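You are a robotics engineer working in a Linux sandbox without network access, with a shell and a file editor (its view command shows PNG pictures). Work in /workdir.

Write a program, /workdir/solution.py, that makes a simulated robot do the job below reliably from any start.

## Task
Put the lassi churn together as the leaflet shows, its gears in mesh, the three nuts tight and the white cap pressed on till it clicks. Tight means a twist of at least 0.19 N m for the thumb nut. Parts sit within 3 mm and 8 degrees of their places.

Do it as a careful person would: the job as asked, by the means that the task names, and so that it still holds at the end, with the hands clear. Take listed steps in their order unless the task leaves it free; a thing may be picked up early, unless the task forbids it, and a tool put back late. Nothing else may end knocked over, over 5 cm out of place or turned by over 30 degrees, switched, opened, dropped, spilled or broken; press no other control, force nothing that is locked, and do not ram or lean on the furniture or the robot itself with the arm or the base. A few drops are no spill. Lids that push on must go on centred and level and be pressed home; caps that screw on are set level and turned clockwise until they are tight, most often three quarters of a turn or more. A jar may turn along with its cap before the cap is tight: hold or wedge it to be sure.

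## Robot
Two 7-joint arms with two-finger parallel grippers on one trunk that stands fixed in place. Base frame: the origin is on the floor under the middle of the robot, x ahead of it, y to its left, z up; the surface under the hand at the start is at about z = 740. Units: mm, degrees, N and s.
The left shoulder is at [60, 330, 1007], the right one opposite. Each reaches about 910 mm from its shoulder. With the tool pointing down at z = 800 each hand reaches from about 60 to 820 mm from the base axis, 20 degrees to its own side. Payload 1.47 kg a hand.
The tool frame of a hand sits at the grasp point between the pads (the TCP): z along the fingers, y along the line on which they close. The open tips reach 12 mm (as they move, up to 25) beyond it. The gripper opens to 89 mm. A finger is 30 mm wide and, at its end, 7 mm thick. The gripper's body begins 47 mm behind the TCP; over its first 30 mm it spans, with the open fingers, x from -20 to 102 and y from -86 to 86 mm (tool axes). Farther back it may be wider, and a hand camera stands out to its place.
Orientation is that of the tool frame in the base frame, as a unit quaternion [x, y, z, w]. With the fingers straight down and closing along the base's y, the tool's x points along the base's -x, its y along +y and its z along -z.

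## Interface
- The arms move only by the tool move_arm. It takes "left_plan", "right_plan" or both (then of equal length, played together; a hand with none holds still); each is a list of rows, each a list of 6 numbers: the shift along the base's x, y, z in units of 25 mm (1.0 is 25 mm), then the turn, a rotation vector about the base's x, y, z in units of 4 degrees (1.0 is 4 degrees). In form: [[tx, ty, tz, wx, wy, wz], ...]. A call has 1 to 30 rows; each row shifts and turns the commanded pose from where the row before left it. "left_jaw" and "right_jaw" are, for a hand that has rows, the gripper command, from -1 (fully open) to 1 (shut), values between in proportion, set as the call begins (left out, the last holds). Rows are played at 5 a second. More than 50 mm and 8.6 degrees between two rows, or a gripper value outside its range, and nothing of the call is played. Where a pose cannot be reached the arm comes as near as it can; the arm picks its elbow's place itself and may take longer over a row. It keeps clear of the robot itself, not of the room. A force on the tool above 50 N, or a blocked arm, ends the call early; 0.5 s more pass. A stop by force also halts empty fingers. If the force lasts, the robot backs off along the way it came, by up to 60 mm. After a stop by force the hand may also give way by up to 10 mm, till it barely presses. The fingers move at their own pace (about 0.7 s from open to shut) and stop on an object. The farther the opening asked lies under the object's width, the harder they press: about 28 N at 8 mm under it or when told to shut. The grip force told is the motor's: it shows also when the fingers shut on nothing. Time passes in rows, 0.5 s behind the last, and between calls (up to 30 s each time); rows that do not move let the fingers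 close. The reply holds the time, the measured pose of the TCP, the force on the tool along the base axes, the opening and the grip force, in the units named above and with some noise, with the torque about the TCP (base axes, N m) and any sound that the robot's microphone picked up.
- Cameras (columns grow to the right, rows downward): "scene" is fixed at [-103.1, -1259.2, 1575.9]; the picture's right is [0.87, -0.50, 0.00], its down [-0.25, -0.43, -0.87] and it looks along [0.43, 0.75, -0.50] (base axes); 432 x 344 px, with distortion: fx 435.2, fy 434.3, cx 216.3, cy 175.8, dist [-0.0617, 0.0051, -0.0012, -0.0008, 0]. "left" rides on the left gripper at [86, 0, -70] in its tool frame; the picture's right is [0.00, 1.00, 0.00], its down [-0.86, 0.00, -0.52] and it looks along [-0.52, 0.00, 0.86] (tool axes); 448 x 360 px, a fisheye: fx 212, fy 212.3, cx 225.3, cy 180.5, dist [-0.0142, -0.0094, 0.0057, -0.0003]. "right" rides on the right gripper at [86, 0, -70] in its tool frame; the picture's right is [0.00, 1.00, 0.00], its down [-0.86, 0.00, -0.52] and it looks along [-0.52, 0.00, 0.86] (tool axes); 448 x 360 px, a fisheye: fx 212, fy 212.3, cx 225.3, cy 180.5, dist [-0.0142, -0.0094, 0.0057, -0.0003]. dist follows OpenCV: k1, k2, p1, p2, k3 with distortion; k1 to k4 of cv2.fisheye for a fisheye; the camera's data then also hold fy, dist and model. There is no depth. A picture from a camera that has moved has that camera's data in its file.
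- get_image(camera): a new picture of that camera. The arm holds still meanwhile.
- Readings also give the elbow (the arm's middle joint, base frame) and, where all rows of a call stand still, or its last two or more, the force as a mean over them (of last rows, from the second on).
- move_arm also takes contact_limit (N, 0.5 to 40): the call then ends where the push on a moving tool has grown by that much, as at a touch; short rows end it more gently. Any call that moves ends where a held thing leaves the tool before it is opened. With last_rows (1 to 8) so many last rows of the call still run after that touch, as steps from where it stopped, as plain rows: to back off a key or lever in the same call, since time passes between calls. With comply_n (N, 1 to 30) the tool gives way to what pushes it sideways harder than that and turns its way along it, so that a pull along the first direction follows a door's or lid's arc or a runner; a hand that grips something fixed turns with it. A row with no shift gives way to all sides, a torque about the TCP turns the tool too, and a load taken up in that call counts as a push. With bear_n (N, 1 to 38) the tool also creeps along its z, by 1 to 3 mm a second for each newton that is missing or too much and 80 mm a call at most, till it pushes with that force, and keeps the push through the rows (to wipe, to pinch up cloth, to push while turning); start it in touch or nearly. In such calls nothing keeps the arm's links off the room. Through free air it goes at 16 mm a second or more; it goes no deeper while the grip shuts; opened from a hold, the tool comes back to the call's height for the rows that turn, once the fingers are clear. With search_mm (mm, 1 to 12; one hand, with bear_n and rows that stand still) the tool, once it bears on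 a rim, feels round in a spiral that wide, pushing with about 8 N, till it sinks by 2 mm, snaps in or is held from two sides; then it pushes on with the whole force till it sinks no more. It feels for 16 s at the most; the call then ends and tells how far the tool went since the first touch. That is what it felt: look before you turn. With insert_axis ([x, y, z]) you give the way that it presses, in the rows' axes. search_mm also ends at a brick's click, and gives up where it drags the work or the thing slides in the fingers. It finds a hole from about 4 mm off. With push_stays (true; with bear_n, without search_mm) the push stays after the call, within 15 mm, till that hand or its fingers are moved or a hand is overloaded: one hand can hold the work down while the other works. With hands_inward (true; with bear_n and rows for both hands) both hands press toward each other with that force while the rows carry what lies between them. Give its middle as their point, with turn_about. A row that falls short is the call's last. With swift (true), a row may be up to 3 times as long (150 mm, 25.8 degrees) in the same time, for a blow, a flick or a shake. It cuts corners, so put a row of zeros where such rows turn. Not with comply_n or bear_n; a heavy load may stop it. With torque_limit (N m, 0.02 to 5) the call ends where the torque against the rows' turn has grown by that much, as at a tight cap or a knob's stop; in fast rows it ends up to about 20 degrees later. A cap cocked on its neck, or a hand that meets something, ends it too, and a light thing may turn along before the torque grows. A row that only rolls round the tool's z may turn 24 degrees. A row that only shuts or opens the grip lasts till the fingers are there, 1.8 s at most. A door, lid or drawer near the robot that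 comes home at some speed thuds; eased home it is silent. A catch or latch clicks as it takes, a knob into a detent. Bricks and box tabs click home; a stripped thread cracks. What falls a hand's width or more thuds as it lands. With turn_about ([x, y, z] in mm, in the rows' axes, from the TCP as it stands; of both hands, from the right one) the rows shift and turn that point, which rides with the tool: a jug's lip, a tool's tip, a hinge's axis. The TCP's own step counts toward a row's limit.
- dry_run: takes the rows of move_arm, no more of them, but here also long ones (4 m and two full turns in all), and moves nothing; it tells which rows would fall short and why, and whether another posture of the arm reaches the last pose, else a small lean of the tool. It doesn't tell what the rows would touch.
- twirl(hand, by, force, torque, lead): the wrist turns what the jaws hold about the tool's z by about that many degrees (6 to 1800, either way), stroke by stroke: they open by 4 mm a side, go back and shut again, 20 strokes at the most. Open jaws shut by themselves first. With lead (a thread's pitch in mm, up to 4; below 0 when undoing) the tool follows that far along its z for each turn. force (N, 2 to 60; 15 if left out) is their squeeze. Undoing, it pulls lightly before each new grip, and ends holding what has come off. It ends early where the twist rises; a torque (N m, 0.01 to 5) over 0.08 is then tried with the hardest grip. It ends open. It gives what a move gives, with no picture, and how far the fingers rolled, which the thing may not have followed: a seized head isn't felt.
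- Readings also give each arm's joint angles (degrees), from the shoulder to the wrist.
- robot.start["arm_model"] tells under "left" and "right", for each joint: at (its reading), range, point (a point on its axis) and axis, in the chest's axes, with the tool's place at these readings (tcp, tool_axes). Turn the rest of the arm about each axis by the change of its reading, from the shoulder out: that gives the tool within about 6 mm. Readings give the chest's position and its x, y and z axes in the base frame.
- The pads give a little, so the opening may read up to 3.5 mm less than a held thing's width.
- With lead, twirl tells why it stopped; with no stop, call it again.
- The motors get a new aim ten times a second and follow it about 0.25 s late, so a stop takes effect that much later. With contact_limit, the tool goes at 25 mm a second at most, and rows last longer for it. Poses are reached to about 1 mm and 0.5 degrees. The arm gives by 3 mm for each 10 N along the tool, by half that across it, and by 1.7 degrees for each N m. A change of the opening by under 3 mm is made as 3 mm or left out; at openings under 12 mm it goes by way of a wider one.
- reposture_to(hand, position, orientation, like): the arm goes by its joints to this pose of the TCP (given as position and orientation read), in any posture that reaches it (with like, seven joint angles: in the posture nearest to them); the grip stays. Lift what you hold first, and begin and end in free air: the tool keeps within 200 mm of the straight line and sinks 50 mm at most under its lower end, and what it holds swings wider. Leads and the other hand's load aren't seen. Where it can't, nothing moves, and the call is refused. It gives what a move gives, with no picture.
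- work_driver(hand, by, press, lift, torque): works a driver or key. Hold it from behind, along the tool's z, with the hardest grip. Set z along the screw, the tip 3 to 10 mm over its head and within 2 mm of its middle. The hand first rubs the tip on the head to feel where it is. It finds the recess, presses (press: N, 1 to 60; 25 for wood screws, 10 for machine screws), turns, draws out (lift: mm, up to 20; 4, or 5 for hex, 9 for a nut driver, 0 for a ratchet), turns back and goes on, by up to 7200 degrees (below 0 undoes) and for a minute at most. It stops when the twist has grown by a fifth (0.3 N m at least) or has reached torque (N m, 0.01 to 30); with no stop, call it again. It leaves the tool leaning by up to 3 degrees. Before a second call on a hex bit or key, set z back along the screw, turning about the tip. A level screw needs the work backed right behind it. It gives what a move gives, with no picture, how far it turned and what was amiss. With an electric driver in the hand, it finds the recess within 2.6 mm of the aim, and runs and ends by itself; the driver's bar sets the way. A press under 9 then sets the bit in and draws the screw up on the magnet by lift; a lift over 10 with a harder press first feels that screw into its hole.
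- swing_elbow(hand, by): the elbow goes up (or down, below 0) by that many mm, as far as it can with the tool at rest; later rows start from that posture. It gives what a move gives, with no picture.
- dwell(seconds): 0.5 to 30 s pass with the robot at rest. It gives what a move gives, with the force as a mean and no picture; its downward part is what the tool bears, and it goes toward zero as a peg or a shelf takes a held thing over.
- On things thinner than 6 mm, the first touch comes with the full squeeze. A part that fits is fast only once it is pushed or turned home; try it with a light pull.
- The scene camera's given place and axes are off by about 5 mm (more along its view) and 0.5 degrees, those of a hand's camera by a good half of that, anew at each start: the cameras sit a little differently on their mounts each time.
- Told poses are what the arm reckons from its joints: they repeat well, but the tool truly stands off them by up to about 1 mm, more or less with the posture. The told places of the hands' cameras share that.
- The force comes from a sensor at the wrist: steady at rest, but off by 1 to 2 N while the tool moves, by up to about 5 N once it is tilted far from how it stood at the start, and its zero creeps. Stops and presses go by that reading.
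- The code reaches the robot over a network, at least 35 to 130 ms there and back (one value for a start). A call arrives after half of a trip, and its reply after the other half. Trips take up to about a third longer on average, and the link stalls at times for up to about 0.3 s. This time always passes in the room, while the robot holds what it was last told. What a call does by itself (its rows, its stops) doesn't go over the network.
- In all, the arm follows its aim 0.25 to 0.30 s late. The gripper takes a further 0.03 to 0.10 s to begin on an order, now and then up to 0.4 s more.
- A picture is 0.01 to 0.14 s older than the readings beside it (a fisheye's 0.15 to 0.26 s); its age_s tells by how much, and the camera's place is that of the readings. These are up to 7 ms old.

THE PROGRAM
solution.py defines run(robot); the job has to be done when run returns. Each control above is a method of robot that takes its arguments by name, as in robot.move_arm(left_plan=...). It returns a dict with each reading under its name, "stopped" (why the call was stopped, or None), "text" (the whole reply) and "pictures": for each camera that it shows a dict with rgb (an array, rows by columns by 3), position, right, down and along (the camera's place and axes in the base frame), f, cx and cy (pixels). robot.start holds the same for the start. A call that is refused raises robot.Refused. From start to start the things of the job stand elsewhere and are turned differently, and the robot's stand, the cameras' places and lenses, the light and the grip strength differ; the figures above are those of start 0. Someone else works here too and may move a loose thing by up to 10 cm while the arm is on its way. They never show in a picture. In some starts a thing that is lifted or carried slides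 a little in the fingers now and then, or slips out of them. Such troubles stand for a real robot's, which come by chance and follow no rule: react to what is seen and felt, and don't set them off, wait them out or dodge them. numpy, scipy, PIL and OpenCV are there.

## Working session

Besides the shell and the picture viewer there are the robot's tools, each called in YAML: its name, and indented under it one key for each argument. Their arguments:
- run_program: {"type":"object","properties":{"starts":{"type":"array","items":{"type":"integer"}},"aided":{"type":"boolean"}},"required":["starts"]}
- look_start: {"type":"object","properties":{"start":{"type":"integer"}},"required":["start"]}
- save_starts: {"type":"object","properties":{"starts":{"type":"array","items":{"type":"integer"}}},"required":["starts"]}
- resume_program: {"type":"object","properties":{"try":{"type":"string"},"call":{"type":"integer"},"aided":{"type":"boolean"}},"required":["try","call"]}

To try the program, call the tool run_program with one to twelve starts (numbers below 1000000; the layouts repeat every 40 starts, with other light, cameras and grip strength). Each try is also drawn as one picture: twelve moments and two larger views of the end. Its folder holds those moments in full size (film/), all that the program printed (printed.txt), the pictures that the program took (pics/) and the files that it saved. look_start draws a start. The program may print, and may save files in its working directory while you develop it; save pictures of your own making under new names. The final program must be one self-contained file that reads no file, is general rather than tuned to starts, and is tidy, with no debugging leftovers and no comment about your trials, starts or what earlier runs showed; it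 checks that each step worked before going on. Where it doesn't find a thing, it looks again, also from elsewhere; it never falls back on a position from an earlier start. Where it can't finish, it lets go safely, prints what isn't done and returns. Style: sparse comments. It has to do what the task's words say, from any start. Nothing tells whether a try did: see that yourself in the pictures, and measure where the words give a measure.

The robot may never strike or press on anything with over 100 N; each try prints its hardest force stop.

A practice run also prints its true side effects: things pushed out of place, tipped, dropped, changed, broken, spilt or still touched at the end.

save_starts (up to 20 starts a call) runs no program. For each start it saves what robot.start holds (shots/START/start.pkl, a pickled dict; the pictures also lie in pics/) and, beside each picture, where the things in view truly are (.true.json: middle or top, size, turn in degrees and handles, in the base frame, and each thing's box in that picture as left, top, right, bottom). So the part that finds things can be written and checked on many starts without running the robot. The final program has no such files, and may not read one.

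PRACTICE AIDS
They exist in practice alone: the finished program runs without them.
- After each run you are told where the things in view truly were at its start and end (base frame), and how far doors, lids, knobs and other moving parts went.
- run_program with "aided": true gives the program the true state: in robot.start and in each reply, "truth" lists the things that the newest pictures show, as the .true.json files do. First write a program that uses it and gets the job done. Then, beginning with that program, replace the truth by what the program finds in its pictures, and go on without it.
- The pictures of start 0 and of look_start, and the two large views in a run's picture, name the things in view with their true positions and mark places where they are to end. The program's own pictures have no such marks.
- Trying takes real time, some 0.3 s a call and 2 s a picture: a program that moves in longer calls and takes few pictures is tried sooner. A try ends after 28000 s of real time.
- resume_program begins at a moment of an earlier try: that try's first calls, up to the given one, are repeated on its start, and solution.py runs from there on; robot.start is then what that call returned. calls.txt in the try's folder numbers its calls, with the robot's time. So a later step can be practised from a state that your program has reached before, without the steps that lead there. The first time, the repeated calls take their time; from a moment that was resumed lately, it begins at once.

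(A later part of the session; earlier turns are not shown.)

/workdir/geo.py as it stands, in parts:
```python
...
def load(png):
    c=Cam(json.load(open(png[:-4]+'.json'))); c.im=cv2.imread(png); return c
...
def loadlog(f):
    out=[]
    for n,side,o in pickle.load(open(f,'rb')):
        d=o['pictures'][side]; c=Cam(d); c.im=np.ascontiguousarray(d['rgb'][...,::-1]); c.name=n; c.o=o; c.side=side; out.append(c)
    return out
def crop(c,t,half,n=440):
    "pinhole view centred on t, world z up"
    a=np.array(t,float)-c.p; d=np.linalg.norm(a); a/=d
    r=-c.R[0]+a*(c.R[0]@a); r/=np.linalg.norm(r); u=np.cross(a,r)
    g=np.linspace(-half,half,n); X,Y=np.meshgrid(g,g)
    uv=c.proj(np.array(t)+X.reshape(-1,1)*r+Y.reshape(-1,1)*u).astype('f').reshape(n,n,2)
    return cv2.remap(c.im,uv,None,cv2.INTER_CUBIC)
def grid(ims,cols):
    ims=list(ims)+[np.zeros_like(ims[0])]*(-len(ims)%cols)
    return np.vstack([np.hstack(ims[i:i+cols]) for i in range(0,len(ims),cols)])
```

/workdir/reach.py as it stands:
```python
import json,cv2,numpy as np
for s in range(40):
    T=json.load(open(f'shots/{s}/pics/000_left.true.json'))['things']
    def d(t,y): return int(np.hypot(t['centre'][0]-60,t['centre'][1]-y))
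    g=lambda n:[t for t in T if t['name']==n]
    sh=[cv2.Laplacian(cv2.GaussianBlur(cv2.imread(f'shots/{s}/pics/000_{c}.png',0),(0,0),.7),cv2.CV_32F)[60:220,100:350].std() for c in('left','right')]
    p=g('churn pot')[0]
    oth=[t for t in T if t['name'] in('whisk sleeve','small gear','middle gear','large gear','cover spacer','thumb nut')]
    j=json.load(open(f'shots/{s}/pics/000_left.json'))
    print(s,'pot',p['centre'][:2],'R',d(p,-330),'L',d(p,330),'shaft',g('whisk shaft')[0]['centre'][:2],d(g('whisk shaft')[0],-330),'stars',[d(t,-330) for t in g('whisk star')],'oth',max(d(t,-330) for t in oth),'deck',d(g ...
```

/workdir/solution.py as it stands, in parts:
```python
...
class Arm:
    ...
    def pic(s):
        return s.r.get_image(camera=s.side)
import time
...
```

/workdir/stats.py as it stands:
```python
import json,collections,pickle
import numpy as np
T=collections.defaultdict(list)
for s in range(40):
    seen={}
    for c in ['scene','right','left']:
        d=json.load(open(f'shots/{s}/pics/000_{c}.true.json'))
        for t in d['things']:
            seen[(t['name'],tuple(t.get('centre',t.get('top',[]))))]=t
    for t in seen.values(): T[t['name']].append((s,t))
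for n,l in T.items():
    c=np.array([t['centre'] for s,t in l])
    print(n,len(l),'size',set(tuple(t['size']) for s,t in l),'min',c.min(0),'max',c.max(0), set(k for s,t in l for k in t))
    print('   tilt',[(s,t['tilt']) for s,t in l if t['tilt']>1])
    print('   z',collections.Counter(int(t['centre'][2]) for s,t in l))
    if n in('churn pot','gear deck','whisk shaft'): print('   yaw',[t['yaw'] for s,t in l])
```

View /workdir/v/a.jpg

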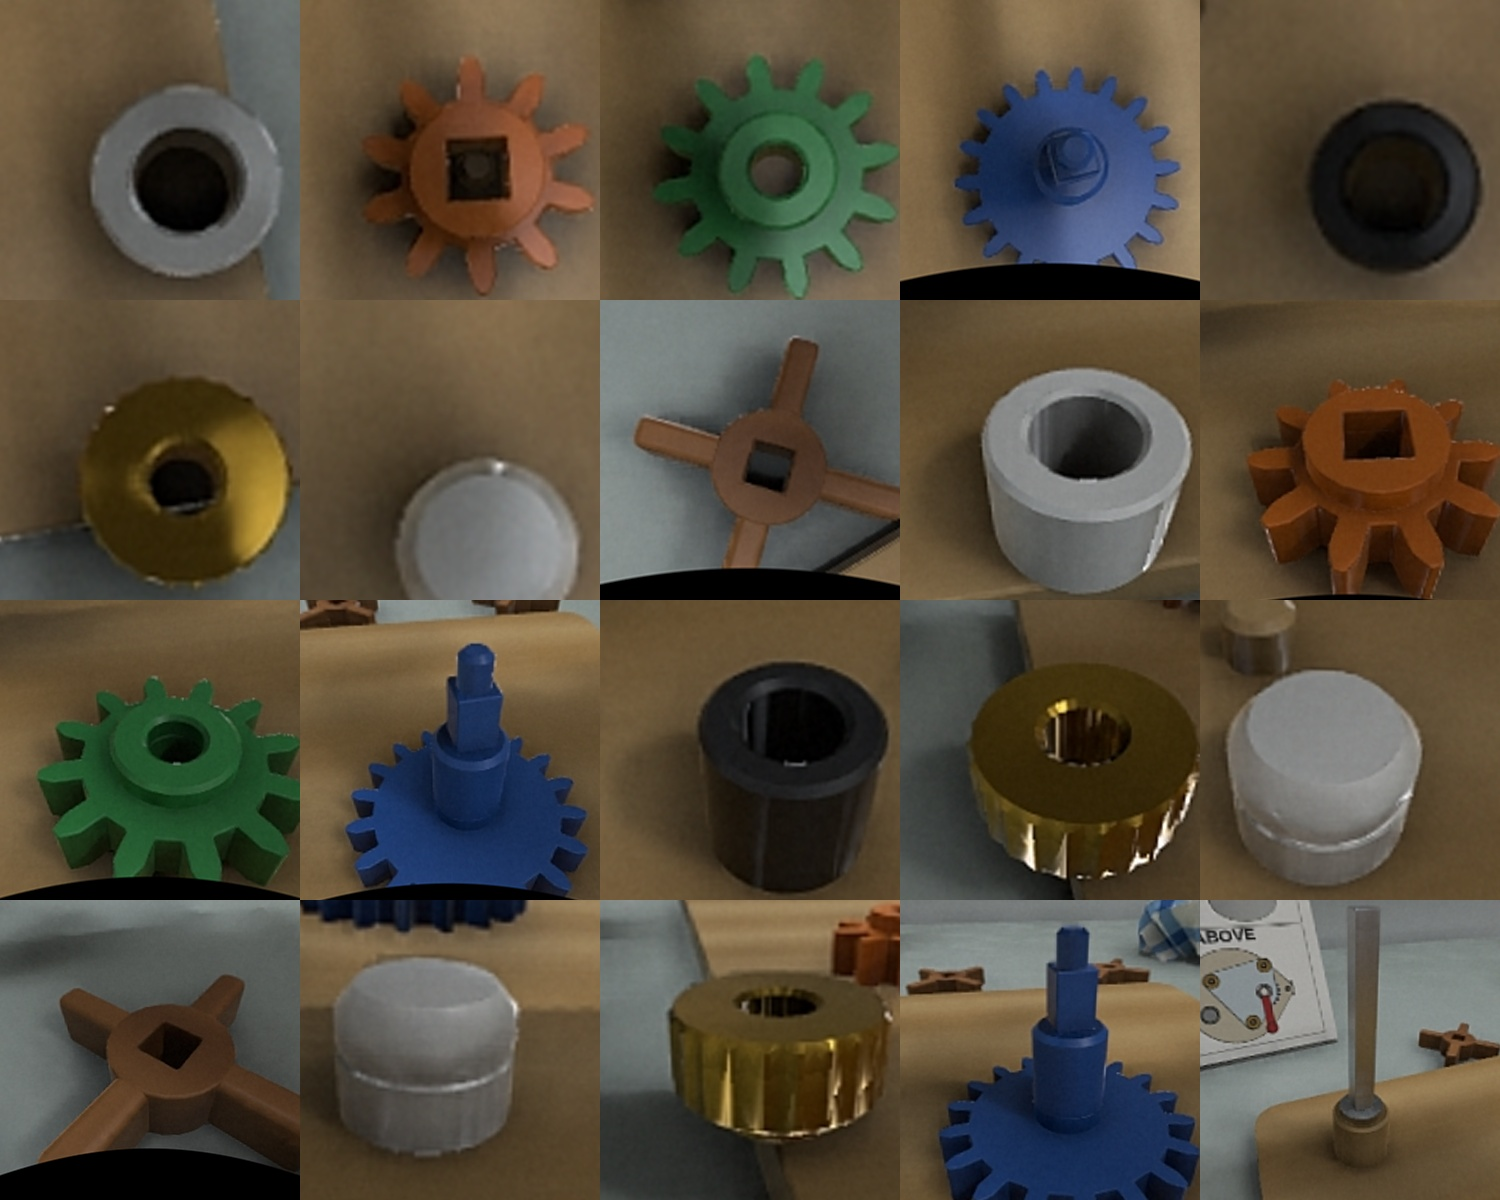

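```bash
cd /workdir; python3 -c "
from geo import *
V=loadlog('runs/005_start32/log.pkl')
cv2.imwrite('v/a.jpg',grid([cv2.resize(V[i].im[0:250,55:395][::-1,::-1],None,fx=1.4,fy=1.4,interpolation=cv2.INTER_CUBIC) for i in (25,29,30,31,34,35,37,38,39,41,49,50)],3))
"
```

```text
(no output)
```

View /workdir/v/a.jpg

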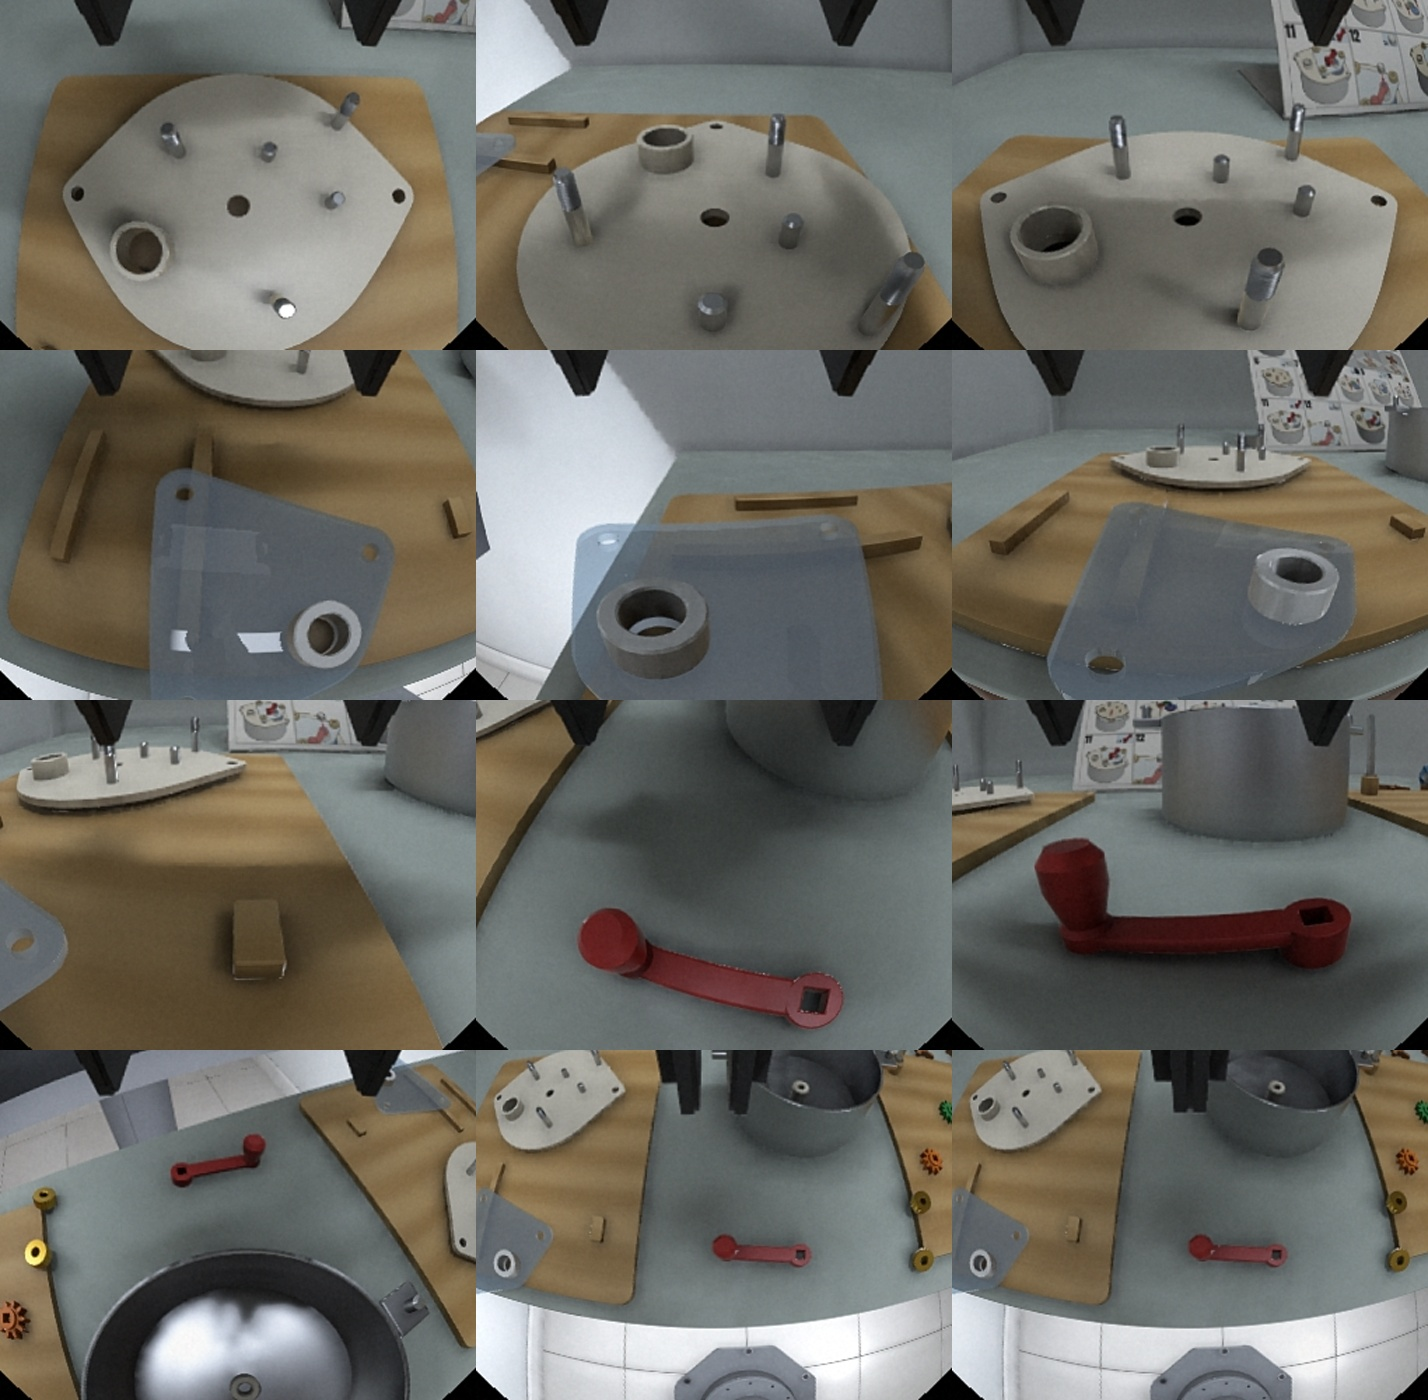

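```bash
cd /workdir
cat > src/base1.py <<'E'
import numpy as np, cv2, pickle, time
from scipy.spatial.transform import Rotation as Rot
def rot(v):
    return cv2.Rodrigues(np.asarray(v,float))[0]
def rotvec(R):
    return Rot.from_matrix(R).as_rotvec()
def rz(d): return rot([0,0,np.radians(d)])
def down(yaw=0.,pitch=0.):
    return rz(yaw)@rot([0,np.radians(180-pitch),0])
class Arm:
    def __init__(s,robot,side):
        s.r=robot; s.side=side; s.take(robot.start)
        m=robot.start['arm_model'][side]; C=np.array(robot.start['chest position'])
        s.at=np.array(m['at']); s.pt=np.array(m['point'])+C; s.ax=np.array(m['axis']); s.tcp=np.array(m['tcp'])+C; s.ta=Rot.from_matrix(np.array(m['tool_axes']).T).as_matrix(); s.lim=np.array(m['range']); s.sg=1 if side=='right' else -1
    def fk(s,q):
        R=np.eye(3); t=np.zeros(3); P=[];A=[]
        for p,a,d in zip(s.pt,s.ax,np.radians(q-s.at)):
            P.append(R@p+t);A.append(R@a); Q=rot(a*d); t=t+R@(p-Q@p); R=R@Q
        return R@s.tcp+t,R@s.ta,np.array(P),np.array(A)
    def ik(s,p,R):
        w=p-247*R[:,2]-s.pt[0]; az=np.degrees(np.arctan2(w[1],w[0])); hd=np.degrees(np.arctan2(-R[1,0]-R[0,1],-R[0,0]+R[1,1]))
        q=np.array([s.sg*az,25,0,100,0,55,s.sg*(180-(hd-az)%360)])
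        for i in range(40):
            p1,R1,P,A=s.fk(q); e=np.r_[(p-p1)/300,rotvec(R@R1.T)]
            if np.linalg.norm(e)<1e-3: return q
            J=np.r_[np.cross(A,p1-P).T/300,A.T]; J[:,2]=0
            d=np.degrees(J.T@np.linalg.solve(J@J.T+1e-4*np.eye(6),e)); q=q+d*min(1,20/abs(d).max())
    def take(s,o):
        s.o=o; k=s.side
        s.p=np.array(o[k+'_position'],float); s.R=Rot.from_quat(o[k+'_orientation']).as_matrix(); s.f=np.array(o[k+'_contact_force']); s.m=np.array(o[k+'_moment']); s.w=o[k+'_gripper_width']; s.g=o[k+'_grip_force']; s.q=np.array(o[k+'_joint angles'])
        return o
    def rows(s,rows,jaw=None,**kw):
        a={s.side+'_plan':[[float(x) for x in r] for r in rows]}
        if jaw is not None: a[s.side+'_jaw']=float(np.clip(1-jaw/44.5,-1,1))
        return s.take(s.r.move_arm(**a,**kw))
    def go(s,p,R=None,jaw=None,step=40,astep=8,hold=1,**kw):
        R=s.R if R is None else R
        d=np.array(p,float)-s.p; w=np.degrees(rotvec(R@s.R.T))
        n=max(1,int(np.ceil(max(np.linalg.norm(d)/step,np.linalg.norm(w)/astep))))
        rows=[list(d/n/25)+list(w/n/4)]*n+[[0]*6]*hold
        for i in range(0,len(rows),30):
            o=s.rows(rows[i:i+30],jaw,**kw)
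            if o['stopped']: print('STOP',o['stopped']); break
        return o
    def jump(s,p,R):
        p=np.array(p,float); q=s.ik(p,R)
        o=s.take(s.r.reposture_to(hand=s.side,position=p.tolist(),orientation=Rot.from_matrix(R).as_quat().tolist(),like=q.tolist()))
        print('jump',np.round(s.p-p,1),np.round(np.degrees(rotvec(s.R@R.T)),2),np.round(q),np.round(s.q-q),o['time_s'],o['stopped'])
    def pic(s):
        return s.take(s.r.get_image(camera=s.side))
E
cat src/base1.py - > solution.py <<'E'
def run(robot):
    L=Arm(robot,'left'); R=Arm(robot,'right'); t0=time.time()
    log=[]
    def snap(A,name): log.append((name,A.side,A.pic())); pickle.dump(log,open('log.pkl','wb'))
    def view(A,name,t,dist,ang,yaw,pitch):
        a=np.radians(ang); y=np.radians(yaw)
        c=np.array(t)-dist*np.array([np.sin(a)*np.cos(y),np.sin(a)*np.sin(y),-np.cos(a)])
        Q=down(yaw,pitch); p=c-Q@[86,0,-70]
        if A.p[2]<930: A.go([*A.p[:2],940])
        A.jump([*p[:2],max(940,p[2])],Q); A.go(p,Q,hold=2); snap(A,name)
    R.jump([450,-520,900],down(90))
    print(R.o['text'])
    p0=R.p.copy()
    for d in ([0,0,0],[0,0,0],[.2,0,0],[.2,0,0],[.2,0,0],[-.2,0,0],[-.2,0,0],[-.2,0,0],[0,.3,0],[0,.3,0],[0,-.3,0],[0,-.3,0],[0,0,-1],[0,0,-1],[0,0,1],[0,0,1],[0,0,-30],[0,0,0],[0,0,30],[0,0,0]):
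        R.rows([list(np.array(d)/25)+[0,0,0]]); print(d,np.round(R.p-p0,1),R.f)
    for w in (89,60,30,18,0):
        R.go([450,-520,775],down(90),jaw=w,hold=4)
        o=R.go([450,-520,748],step=1,contact_limit=2); print('touch',w,R.w,R.p,R.f)
        R.rows([[0]*6]*3); print('   rest',R.p,R.f)
    R.go([450,-520,775]); o=R.go([450,-520,755],step=5,contact_limit=2); print('fast',R.p,R.f)
    R.go([450,-520,768]); o=R.rows([[0]*6]*8,bear_n=3); print('bear',R.p,R.f,o['text'][-300:])
    R.rows([[0]*6]*3); print('   rest',R.p,R.f)
    R.go([450,-520,950],jaw=89)
    for yaw in (0,90,180,270): view(L,'pot',[597,-2,830],150,10,yaw,0)
    view(L,'pot',[597,-2,755],150,15,0,10)
    view(L,'ear',[597,93,830],100,45,0,15)
    view(L,'ear',[597,-97,830],100,45,0,15)
    view(L,'ear',[597,93,830],110,55,-90,25)
    L.go([*L.p[:2],960]); L.jump([430,200,960],down(-90))
    R.jump([660,-170,920],down(90)); R.go([660,-170,858],jaw=30); R.go(R.p,jaw=0,hold=5); print('shaft',R.w,R.g,R.f)
    snap(R,'shaftheld'); R.go([660,-170,960],step=10,hold=3); print(R.f); snap(R,'shaftheld')
    R.jump([450,-100,960],down(-90)); snap(R,'shaftheld')
    L.jump([450,0,960],down(-90,50)); snap(L,'other'); L.go([450,-45,915]); snap(L,'other');L.go([450,60,1060]); snap(L,'other')
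    R.jump([450,-100,960],down(180)); snap(L,'other'); L.go([450,10,990]); snap(L,'other')
    L.go([450,150,990])
    R.jump([660,-170,960],down(90)); R.go([660,-170,875]);R.go([660,-170,875]); R.go([660,-170,858],step=2,contact_limit=3); print(R.p,R.f)
    R.go(R.p,jaw=30,hold=4); R.go([660,-170,960])
    print(time.time()-t0)
E
```

```text
(no output)
```

run_program:
  starts: [32]

```text
start 32: the program crashed; ended at 66 s after 45 calls; force stops 0; side effects: none; picture: runs/006_start32/film.png
truly, at the start (base frame, mm): churn pot middle [597.0, -2.0, 788.0], turned -90.0 degrees; whisk shaft middle [660.0, -170.0, 801.0], turned -90.0 degrees; whisk star middle [731.0, -275.0, 747.0], turned 44.0 degrees; whisk star middle [735.0, -386.0, 747.0], turned 145.0 degrees; whisk sleeve middle [394.0, -230.0, 758.0], turned -9.0 degrees; gear deck middle [601.0, 314.0, 772.0], turned -91.0 degrees; small gear middle [500.0, -168.0, 757.0], turned 83.0 degrees; middle gear middle [580.0, -250.0, 757.0], turned -90.0 degrees; large gear middle [573.0, -319.0, 776.0], turned -86.0 degrees; cover spacer middle [481.0, -244.0, 758.0], turned 23.0 degrees; cover spacer middle [510.0, -379.0, 758.0], turned 82.0 degrees; cover spacer middle [403.0, -380.0, 758.0], turned 90.0 degrees; gear cover middle [398.0, 340.0, 765.0], turned -120.0 degrees; churn crank middle [413.0, 56.0, 756.0], turned 83.0 degrees; thumb nut middle [386.0, -120.0, 749.0], turned -72.0 degrees; thumb nut middle [448.0, -127.0, 757.0], turned -116.0 degrees
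truly, at the end (base frame, mm): churn pot middle [597.0, -2.0, 788.0], turned -90.0 degrees; whisk shaft middle [660.0, -170.0, 801.0], turned -90.0 degrees; whisk star middle [731.0, -275.0, 747.0], turned 44.0 degrees; whisk star middle [735.0, -386.0, 747.0], turned 145.0 degrees; whisk sleeve middle [394.0, -230.0, 758.0], turned -9.0 degrees; gear deck middle [601.0, 314.0, 772.0], turned -91.0 degrees; small gear middle [500.0, -168.0, 757.0], turned 83.0 degrees; middle gear middle [580.0, -250.0, 757.0], turned -90.0 degrees; large gear middle [573.0, -319.0, 776.0], turned -86.0 degrees; cover spacer middle [481.0, -244.0, 758.0], turned 23.0 degrees; cover spacer middle [510.0, -379.0, 758.0], turned 82.0 degrees; cover spacer middle [403.0, -380.0, 758.0], turned 90.0 degrees; gear cover middle [398.0, 340.0, 765.0], turned -120.0 degrees; churn crank middle [413.0, 56.0, 756.0], turned 83.0 degrees; thumb nut middle [386.0, -120.0, 749.0], turned -72.0 degrees; thumb nut middle [448.0, -127.0, 757.0], turned -116.0 degrees
ce on the tool changed by as much as was asked; the commanded pose now lies on the row's line, as far along as the tool got
touch 18 17.9 [ 449.9 -520.2  765.2] [ 0.1 -0.1  0.1]
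   rest [ 449.8 -520.1  765.2] [ 0.2 -0.1  0. ]
STOP stopped in row 13 (right hand): the force on the tool changed by as much as was asked; the commanded pose now lies on the row's line, as far along as the tool got
touch 0 0.0 [ 450.5 -519.6  764.2] [ 0.2 -0.1  0.1]
   rest [ 450.4 -519.6  764.2] [0.1 0.  0. ]
STOP stopped in row 4 (right hand): the force on the tool changed by as much as was asked; the commanded pose now lies on the row's line, as far along as the tool got
fast [ 450.4 -520.6  764.3] [ 0.   0.1 -0.2]
bear [ 450.  -519.6  764.1] [-0.8  0.   2.4] 0.0
right_grip_force: 22.4
right_joint angles: [-24.5, 15.2, -1.3, 136.6, 0.6, 28.3, 63.6]
right_elbow: [175.0, -383.9, 1275.9]
right joints allow a turn about the tool's z of: [150.0, -280.0]
chest position: [-0.0, -0.1, 1006.9]
chest axes: [[1.0, 0.0, 0.0001], [0.0, 1.0, 0.0], [-0.0001, 0.0, 1.0]]
   rest [ 450.  -519.6  764.1] [-0.7  0.1  2.4]
jump [ 0.4  0.  -0.6] [ 0.11 -0.23 -0.11] [  29.   50.    0.   48.   -0.   82. -151.] [ 0. -0. -0.  0.  0. -0. -0.] 64.5 None
Traceback (most recent call last):
  File "solution.py", line 74, in run
    for yaw in (0,90,180,270): view(L,'pot',[597,-2,830],150,10,yaw,0)
                               ~~~~^^^^^^^^^^^^^^^^^^^^^^^^^^^^^^^^^^^
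  File "solution.py", line 60, in view
    A.jump([*p[:2],max(940,p[2])],Q); A.go(p,Q,hold=2); snap(A,name)
                                                        ~~~~^^^^^^^^
  File "solution.py", line 54, in snap
    def snap(A,name): log.append((name,A.side,A.pic())); pickle.dump(log,open('log.pkl','wb'))
                                              ~~~~~^^
  File "solution.py", line 50, in pic
    return s.take(s.r.get_image(camera=s.side))
           ~~~~~~^^^^^^^^^^^^^^^^^^^^^^^^^^^^^^
  File "solution.py", line 30, in take
    s.p=np.array(o[k+'_position'],float); s.R=Rot.from_quat(o[k+'_orientation']).as_matrix(); s.f=np.array(o[k+'_contact_force']); s.m=np.array(o[k+'_moment']); s.w=o[k+'_gripper_width']; s.g=o[k+'_grip_force']; s.q=np.array(o[k+'_joint angles'])
                 ~^^^^^^^^^^^^^^^
KeyError: 'left_position'
```

```bash
cd /workdir; grep -v -E '^(left_|right_|chest|STOP)' runs/006_start32/printed.txt | head -36 | cut -c1-160; python3 -c "
import pickle
o=pickle.load(open('runs/005_start32/log.pkl','rb'))[0][2]; print({k:v for k,v in o.items() if k!='pictures'}); print({k:v for k,v in o['pictures']['right'].items() if k!='rgb'})"; tail -3 src/base1.py
```

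```text
jump [-0.7 -0.1 -0.5] [-0.16  0.   -0.16] [-26.  -2.   0. 131.  -0.  51.  64.] [ 7. -0. -7.  0. -0. -0.  0.] 4.8 None
time_s: 4.8
[0, 0, 0] [0.3 0.1 0.5] [0.  0.1 0.1]
[0, 0, 0] [0.3 0.1 0.5] [0.1 0.1 0. ]
[0.2, 0, 0] [0.3 0.1 0.5] [0.1 0.1 0.1]
[0.2, 0, 0] [ 1.2 -0.3  0.4] [ 0.   0.  -0.1]
[0.2, 0, 0] [ 1.3 -0.3  0.4] [ 0.   0.1 -0.2]
[-0.2, 0, 0] [ 1.3 -0.3  0.4] [ 0.   0.  -0.1]
[-0.2, 0, 0] [ 1.3 -0.3  0.4] [0. 0. 0.]
[-0.2, 0, 0] [0.1 0.2 0.5] [ 0.   0.  -0.1]
[0, 0.3, 0] [0.1 0.2 0.4] [ 0.   0.  -0.2]
[0, 0.3, 0] [0.7 0.9 0.4] [ 0.   0.  -0.4]
[0, -0.3, 0] [0.7 0.8 0.4] [ 0.   0.  -0.4]
[0, -0.3, 0] [0.1 0.1 0.5] [ 0.1  0.  -0.3]
[0, 0, -1] [ 0.3  0.2 -0.8] [ 0.3  0.  -0.2]
[0, 0, -1] [ 0.2  0.1 -1.6] [ 0.2  0.  -0.1]
[0, 0, 1] [ 0.2  0.1 -0.8] [ 0.1  0.  -0.2]
[0, 0, 1] [ 0.4 -0.1  0.5] [ 0.  -0.1 -0.3]
[0, 0, -30] [  1.   -0.4 -29.4] [ 0.  -0.4 -0.3]
[0, 0, 0] [  0.7  -0.2 -29.5] [ 0.  -0.3  0. ]
[0, 0, 30] [0.  0.4 0.8] [-0.2 -0.1 -0.3]
[0, 0, 0] [0.3 0.2 0.5] [ 0.1 -0.2 -0.4]
touch 89 89.0 [ 450.6 -519.9  752. ] [ 0.3 -0.2  0.2]
   rest [ 450.6 -519.9  752.1] [ 0.4 -0.1  0.1]
touch 60 60.2 [ 450.3 -520.1  760.9] [0.  0.  0.4]
   rest [ 450.3 -520.2  760.9] [0.1 0.  0.1]
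touch 30 30.1 [ 449.6 -520.1  764.9] [ 0.  -0.1  0.2]
   rest [ 449.5 -520.1  764.9] [0.  0.  0.1]
touch 18 17.9 [ 449.9 -520.2  765.2] [ 0.1 -0.1  0.1]
   rest [ 449.8 -520.1  765.2] [ 0.2 -0.1  0. ]
touch 0 0.0 [ 450.5 -519.6  764.2] [ 0.2 -0.1  0.1]
   rest [ 450.4 -519.6  764.2] [0.1 0.  0. ]
fast [ 450.4 -520.6  764.3] [ 0.   0.1 -0.2]
bear [ 450.  -519.6  764.1] [-0.8  0.   2.4] 0.0
right joints allow a turn about the tool's z of: [150.0, -280.0]
   rest [ 450.  -519.6  764.1] [-0.7  0.1  2.4]
{'stopped': None, 'text': 'taken', 'taken': ''}
{'position': array([ 471.8, -269.2,  975.5]), 'right': array([ 2.4e-03,  1.0e+00, -1.0e-04]), 'down': array([ 0.8554, -0.002 ,  0.518 ]), 'along': array([ 0.518 , -0.0014, -0.8554]), 'f': 212.0, 'cx': 225.3, 'cy': 180.5, 'fy': 212.3, 'dist': array([-0.0142, -0.0094,  0.0057, -0.0003]), 'model': 'fisheye', 'age_s': 0.228}
        print('jump',np.round(s.p-p,1),np.round(np.degrees(rotvec(s.R@R.T)),2),np.round(q),np.round(s.q-q),o['time_s'],o['stopped'])
    def pic(s):
        return s.take(s.r.get_image(camera=s.side))
```

```bash
cd /workdir
sed -i 's/return s.take(s.r.get_image(camera=s.side))/return s.r.get_image(camera=s.side)/' src/base1.py
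python3 - <<'E'
s=open('solution.py').read().replace("return s.take(s.r.get_image(camera=s.side))","return s.r.get_image(camera=s.side)")
a=s.index("    print(R.o['text'])"); b=s.index("    R.go([450,-520,950],jaw=89)")
s=s[:a]+'''    R.jump([560,-20,960],down(100))
    cmd=np.array([560,-20,960.]); D=[]
    def st(d,n=1):
        nonlocal cmd
        cmd=cmd+d; R.rows([list(np.array(d)/25)+[0,0,0]]+[[0]*6]*(n-1)); D.append(np.r_[cmd,R.p,np.degrees(rotvec(R.R@down(100).T)),R.q])
    for i in range(4): st([0,0,0],3)
    for ax in range(3):
        for sg in (1,-1):
            for i in range(14): st(np.eye(3)[ax]*sg*.15)
    for i in range(15): st([0,0,-1])
    for i in range(5): st([0,0,15]);st([0,0,0],3);st([0,0,-15]);st([0,0,0],3)
    np.save('D.npy',D); print(time.time()-t0)
    R.jump([450,-520,950],down(90))
'''+s[b:]
open('solution.py','w').write(s)
E
```

```text
(no output)
```

run_program:
  starts: [32]

```text
start 32: the program ran to its end; ended at 201 s after 185 calls; force stops 0; side effects: none; picture: runs/007_start32/film.png
truly, at the start (base frame, mm): churn pot middle [597.0, -2.0, 788.0], turned -90.0 degrees; whisk shaft middle [660.0, -170.0, 801.0], turned -90.0 degrees; whisk star middle [731.0, -275.0, 747.0], turned 44.0 degrees; whisk star middle [735.0, -386.0, 747.0], turned 145.0 degrees; whisk sleeve middle [394.0, -230.0, 758.0], turned -9.0 degrees; gear deck middle [601.0, 314.0, 772.0], turned -91.0 degrees; small gear middle [500.0, -168.0, 757.0], turned 83.0 degrees; middle gear middle [580.0, -250.0, 757.0], turned -90.0 degrees; large gear middle [573.0, -319.0, 776.0], turned -86.0 degrees; cover spacer middle [481.0, -244.0, 758.0], turned 23.0 degrees; cover spacer middle [510.0, -379.0, 758.0], turned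 82.0 degrees; cover spacer middle [403.0, -380.0, 758.0], turned 90.0 degrees; gear cover middle [398.0, 340.0, 765.0], turned -120.0 degrees; churn crank middle [413.0, 56.0, 756.0], turned 83.0 degrees; thumb nut middle [386.0, -120.0, 749.0], turned -72.0 degrees; thumb nut middle [448.0, -127.0, 757.0], turned -116.0 degrees
truly, at the end (base frame, mm): churn pot middle [597.0, -2.0, 788.0], turned -90.0 degrees; whisk shaft middle [660.0, -170.0, 801.0], turned -90.0 degrees; whisk star middle [731.0, -275.0, 747.0], turned 44.0 degrees; whisk star middle [735.0, -386.0, 747.0], turned 145.0 degrees; whisk sleeve middle [394.0, -230.0, 758.0], turned -9.0 degrees; gear deck middle [601.0, 314.0, 772.0], turned -91.0 degrees; small gear middle [500.0, -169.0, 757.0], turned 83.0 degrees; middle gear middle [580.0, -250.0, 757.0], turned -90.0 degrees; large gear middle [573.0, -319.0, 776.0], turned -86.0 degrees; cover spacer middle [481.0, -244.0, 758.0], turned 23.0 degrees; cover spacer middle [510.0, -379.0, 758.0], turned 82.0 degrees; cover spacer middle [403.0, -380.0, 758.0], turned 90.0 degrees; gear cover middle [398.0, 340.0, 765.0], turned -120.0 degrees; churn crank middle [413.0, 56.0, 756.0], turned 83.0 degrees; thumb nut middle [386.0, -120.0, 749.0], turned -72.0 degrees; thumb nut middle [448.0, -127.0, 757.0], turned -116.0 degrees
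jump [-0.7 -0.1 -0.3] [ 0.16  0.   -0.16] [-26.  -2.   0. 131.  -0.  51.  64.] [ 7.  0. -7.  0. -0. -0.  0.] 4.7 None
jump [ 0.4 -1.  -0.2] [-0.   -0.    0.14] [ 32.  23.   0.  87.  -0.  69. 112.] [-1.  0.  1. -0. -0.  0.  0.] 7.5 None
61.409520626068115
jump [ 1.4  0.9 -0.5] [-0.16 -0.    0.16] [-26.  -6.   0. 126.  -0.  60.  64.] [ 2.  0. -2. -0. -0. -0.  0.] 115.0 None
jump [0.2 0.  0.5] [0.   0.23 0.  ] [  29.   50.    0.   48.   -0.   82. -151.] [ 1.  1. -1. -1.  1.  1. -0.] 118.7 None
jump [0.4 0.2 0.1] [-0.    0.16  0.08] [ 27.  27.   0.  85.  -0.  68. -63.] [ 1.  0. -1. -0.  1.  0. -0.] 123.7 None
jump [-0.1 -0.4  0. ] [ 0.   -0.11  0.34] [35. 23.  0. 92. -0. 66. 35.] [-0. -0.  0.  0. -0. -0.  0.] 128.7 None
jump [0.1 0.2 0.2] [0.   0.16 0.16] [ 36.  43.   0.  60.  -0.  77. 126.] [ 1.  0. -1. -0.  1.  0. -0.] 133.5 None
jump [-0.4  0.5  0. ] [0.21 0.24 0.25] [  31.   37.    0.   71.   -6.   63. -147.] [-1.  0.  1. -0. -1.  0.  1.] 142.0 None
jump [-0.1  0.2  0. ] [ 0.08 -0.06  0.24] [  24.   20.    0.  101.   -8.   47. -150.] [-0.  0.  0. -0. -0.  0.  0.] 146.6 None
jump [0.7 1.4 0. ] [-0.14 -0.06  0.21] [  40.   42.    0.   65.  -11.   62. -136.] [-0. -0.  0.  0. -0. -0.  0.] 151.9 None
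jump [ 0.5 -0.4 -0.1] [0.33 0.02 0.08] [ 18.  20.   0. 100.  29.  56.  92.] [-0.  0.  0. -0. -0. -0.  0.] 161.1 None
jump [-0.1  0.  -0.1] [-0.24 -0.08 -0.08] [ 19. -14.   0. 133.  -0.  61. 109.] [ 0. -0. -0.  0.  0. -0. -0.] 165.4 None
jump [-0.4 -1.1  0.2] [-0.08  0.08  0.  ] [ 15.  32.   0.  81.  -0.  67. 105.] [ 0. -0. -0. -0.  0.  0. -0.] 167.9 None
shaft 8.0 28.1 [ 0.  -0.3 -0.3]
[-0.1  0.  -0.6]
jump [ 0.1 -0.3  0.2] [ 0.16 -0.   -0.16] [ 31.  -3.   0. 121.  -0.  62. -59.] [-9. -0.  8.  0.  1. -0. -0.] 179.3 None
jump [0.5 0.  0.5] [ 0.31 -0.03 -0.07] [ 26.  -2.   0. 132.  68.  48.  68.] [ 3.  0. -3. -0. -1. -0.  0.] 181.6 None
jump [-0.1 -0.1  0. ] [-0. -0.  0.] [ 31.  -3.   0. 121.  -0.  62.  31.] [-11.  -0.  11.   0.   1.  -0.  -0.] 187.3 None
jump [ 0.4 -0.9 -0.3] [-0.   -0.16 -0.16] [ 15.  31.   0.  76.  -0.  73. 105.] [ 2.  0. -3.  0.  2. -0. -1.] 192.6 None
[ 660.  -170.3  858.8] [ 0.   0.  -0.6]
135.18071150779724
```

```bash
cd /workdir; python3 -c "
from geo import *
D=np.load('runs/007_start32/D.npy'); e=D[:,3:6]-D[:,:3]
im=np.full((300,1260,3),255,np.uint8)
for k,c in enumerate([(0,0,255),(0,160,0),(255,0,0)]):
    cv2.polylines(im,[np.c_[np.arange(len(D))*10+5,150-e[:,k]*140].astype(np.int32)],0,c,1)
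    cv2.polylines(im,[np.c_[np.arange(88)*10+5,290-(D[:88,k]-D[0,k])*20].astype(np.int32)],0,c,1)
for y in (80,150,220): im[y,::3]=0
V=loadlog('runs/007_start32/log.pkl')
g=grid([cv2.resize(V[i].im[0:280,55:395][::-1,::-1],(315,260),interpolation=cv2.INTER_CUBIC) for i in (0,4,5,6,7,10,12,15)],4)
c=[crop(V[5],[597,93,830],25,315),crop(V[6],[597,-97,830],25,315),crop(V[12],[450,-100,900],70,315),crop(V[14],[450,-100,1000],110,315)]
cv2.imwrite('v/a.jpg',np.vstack([im,g,grid(c,4)]))
"
```

```text
(no output)
```

View /workdir/v/a.jpg

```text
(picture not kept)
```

```bash
cd /workdir
cat src/base1.py - > solution.py <<'E'
def run(robot):
    L=Arm(robot,'left'); R=Arm(robot,'right'); t0=time.time()
    L.jump([400,400,1000],down(90))
    R.jump([560,-20,960],down(100))
    cmd=np.array([560,-20,960.]); D=[]
    def st(d,pre=(),n=1):
        nonlocal cmd
        cmd=cmd+d; R.rows([list(np.array(d)/25)+[0,0,0]]+list(pre)+[[0]*6]*(n-1)); D.append(np.r_[cmd,R.p,np.degrees(rotvec(R.R@down(100).T)),R.q])
    W=[[0,0,0,0,0,.3],[0,0,0,0,0,-.3]]
    for i in range(4): st([0,0,0],W)
    for ax in range(2):
        for sg in (1,-1):
            for i in range(10): st(np.eye(3)[ax]*sg*.15,W)
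    for i in range(10): st([0,0,-1],W)
    U=[[0,0,.2,0,0,0],[0,0,-.2,0,0,0]]
    for i in range(6): st([0,0,0],U,3)
    for ax in range(2):
        for sg in (1,-1):
            for i in range(8): st(np.eye(3)[ax]*sg*.15,U,3)
    for i in range(10): st([0,0,-3])
    for i in range(6): st([0,0,0],[[0,0,-.04,0,0,0]]*5+[[0,0,.04,0,0,0]]*5)
    np.save('D.npy',D); print(time.time()-t0)
E
cat > plotD.py <<'E'
from geo import *
import sys,glob
ims=[]
for f in sys.argv[1:]:
    D=np.load(f); e=D[:,3:6]-D[:,:3]
    im=np.full((260,1160,3),255,np.uint8)
    for k,c in enumerate([(0,0,255),(0,160,0),(255,0,0)]):
        cv2.polylines(im,[np.c_[np.arange(len(D))*10+5,130-e[:,k]*140].astype(np.int32)],0,c,1)
        if k<2: cv2.polylines(im,[np.c_[np.arange(len(D))*10+5,255-(D[:,k]-D[0,k])*20].astype(np.int32)],0,c,1)
    for y in (60,130,200): im[y,::3]=0
    ims.append(im); print(D[::12,9:12].T)
cv2.imwrite('v/a.png',np.vstack(ims))
E
```

```text
(no output)
```

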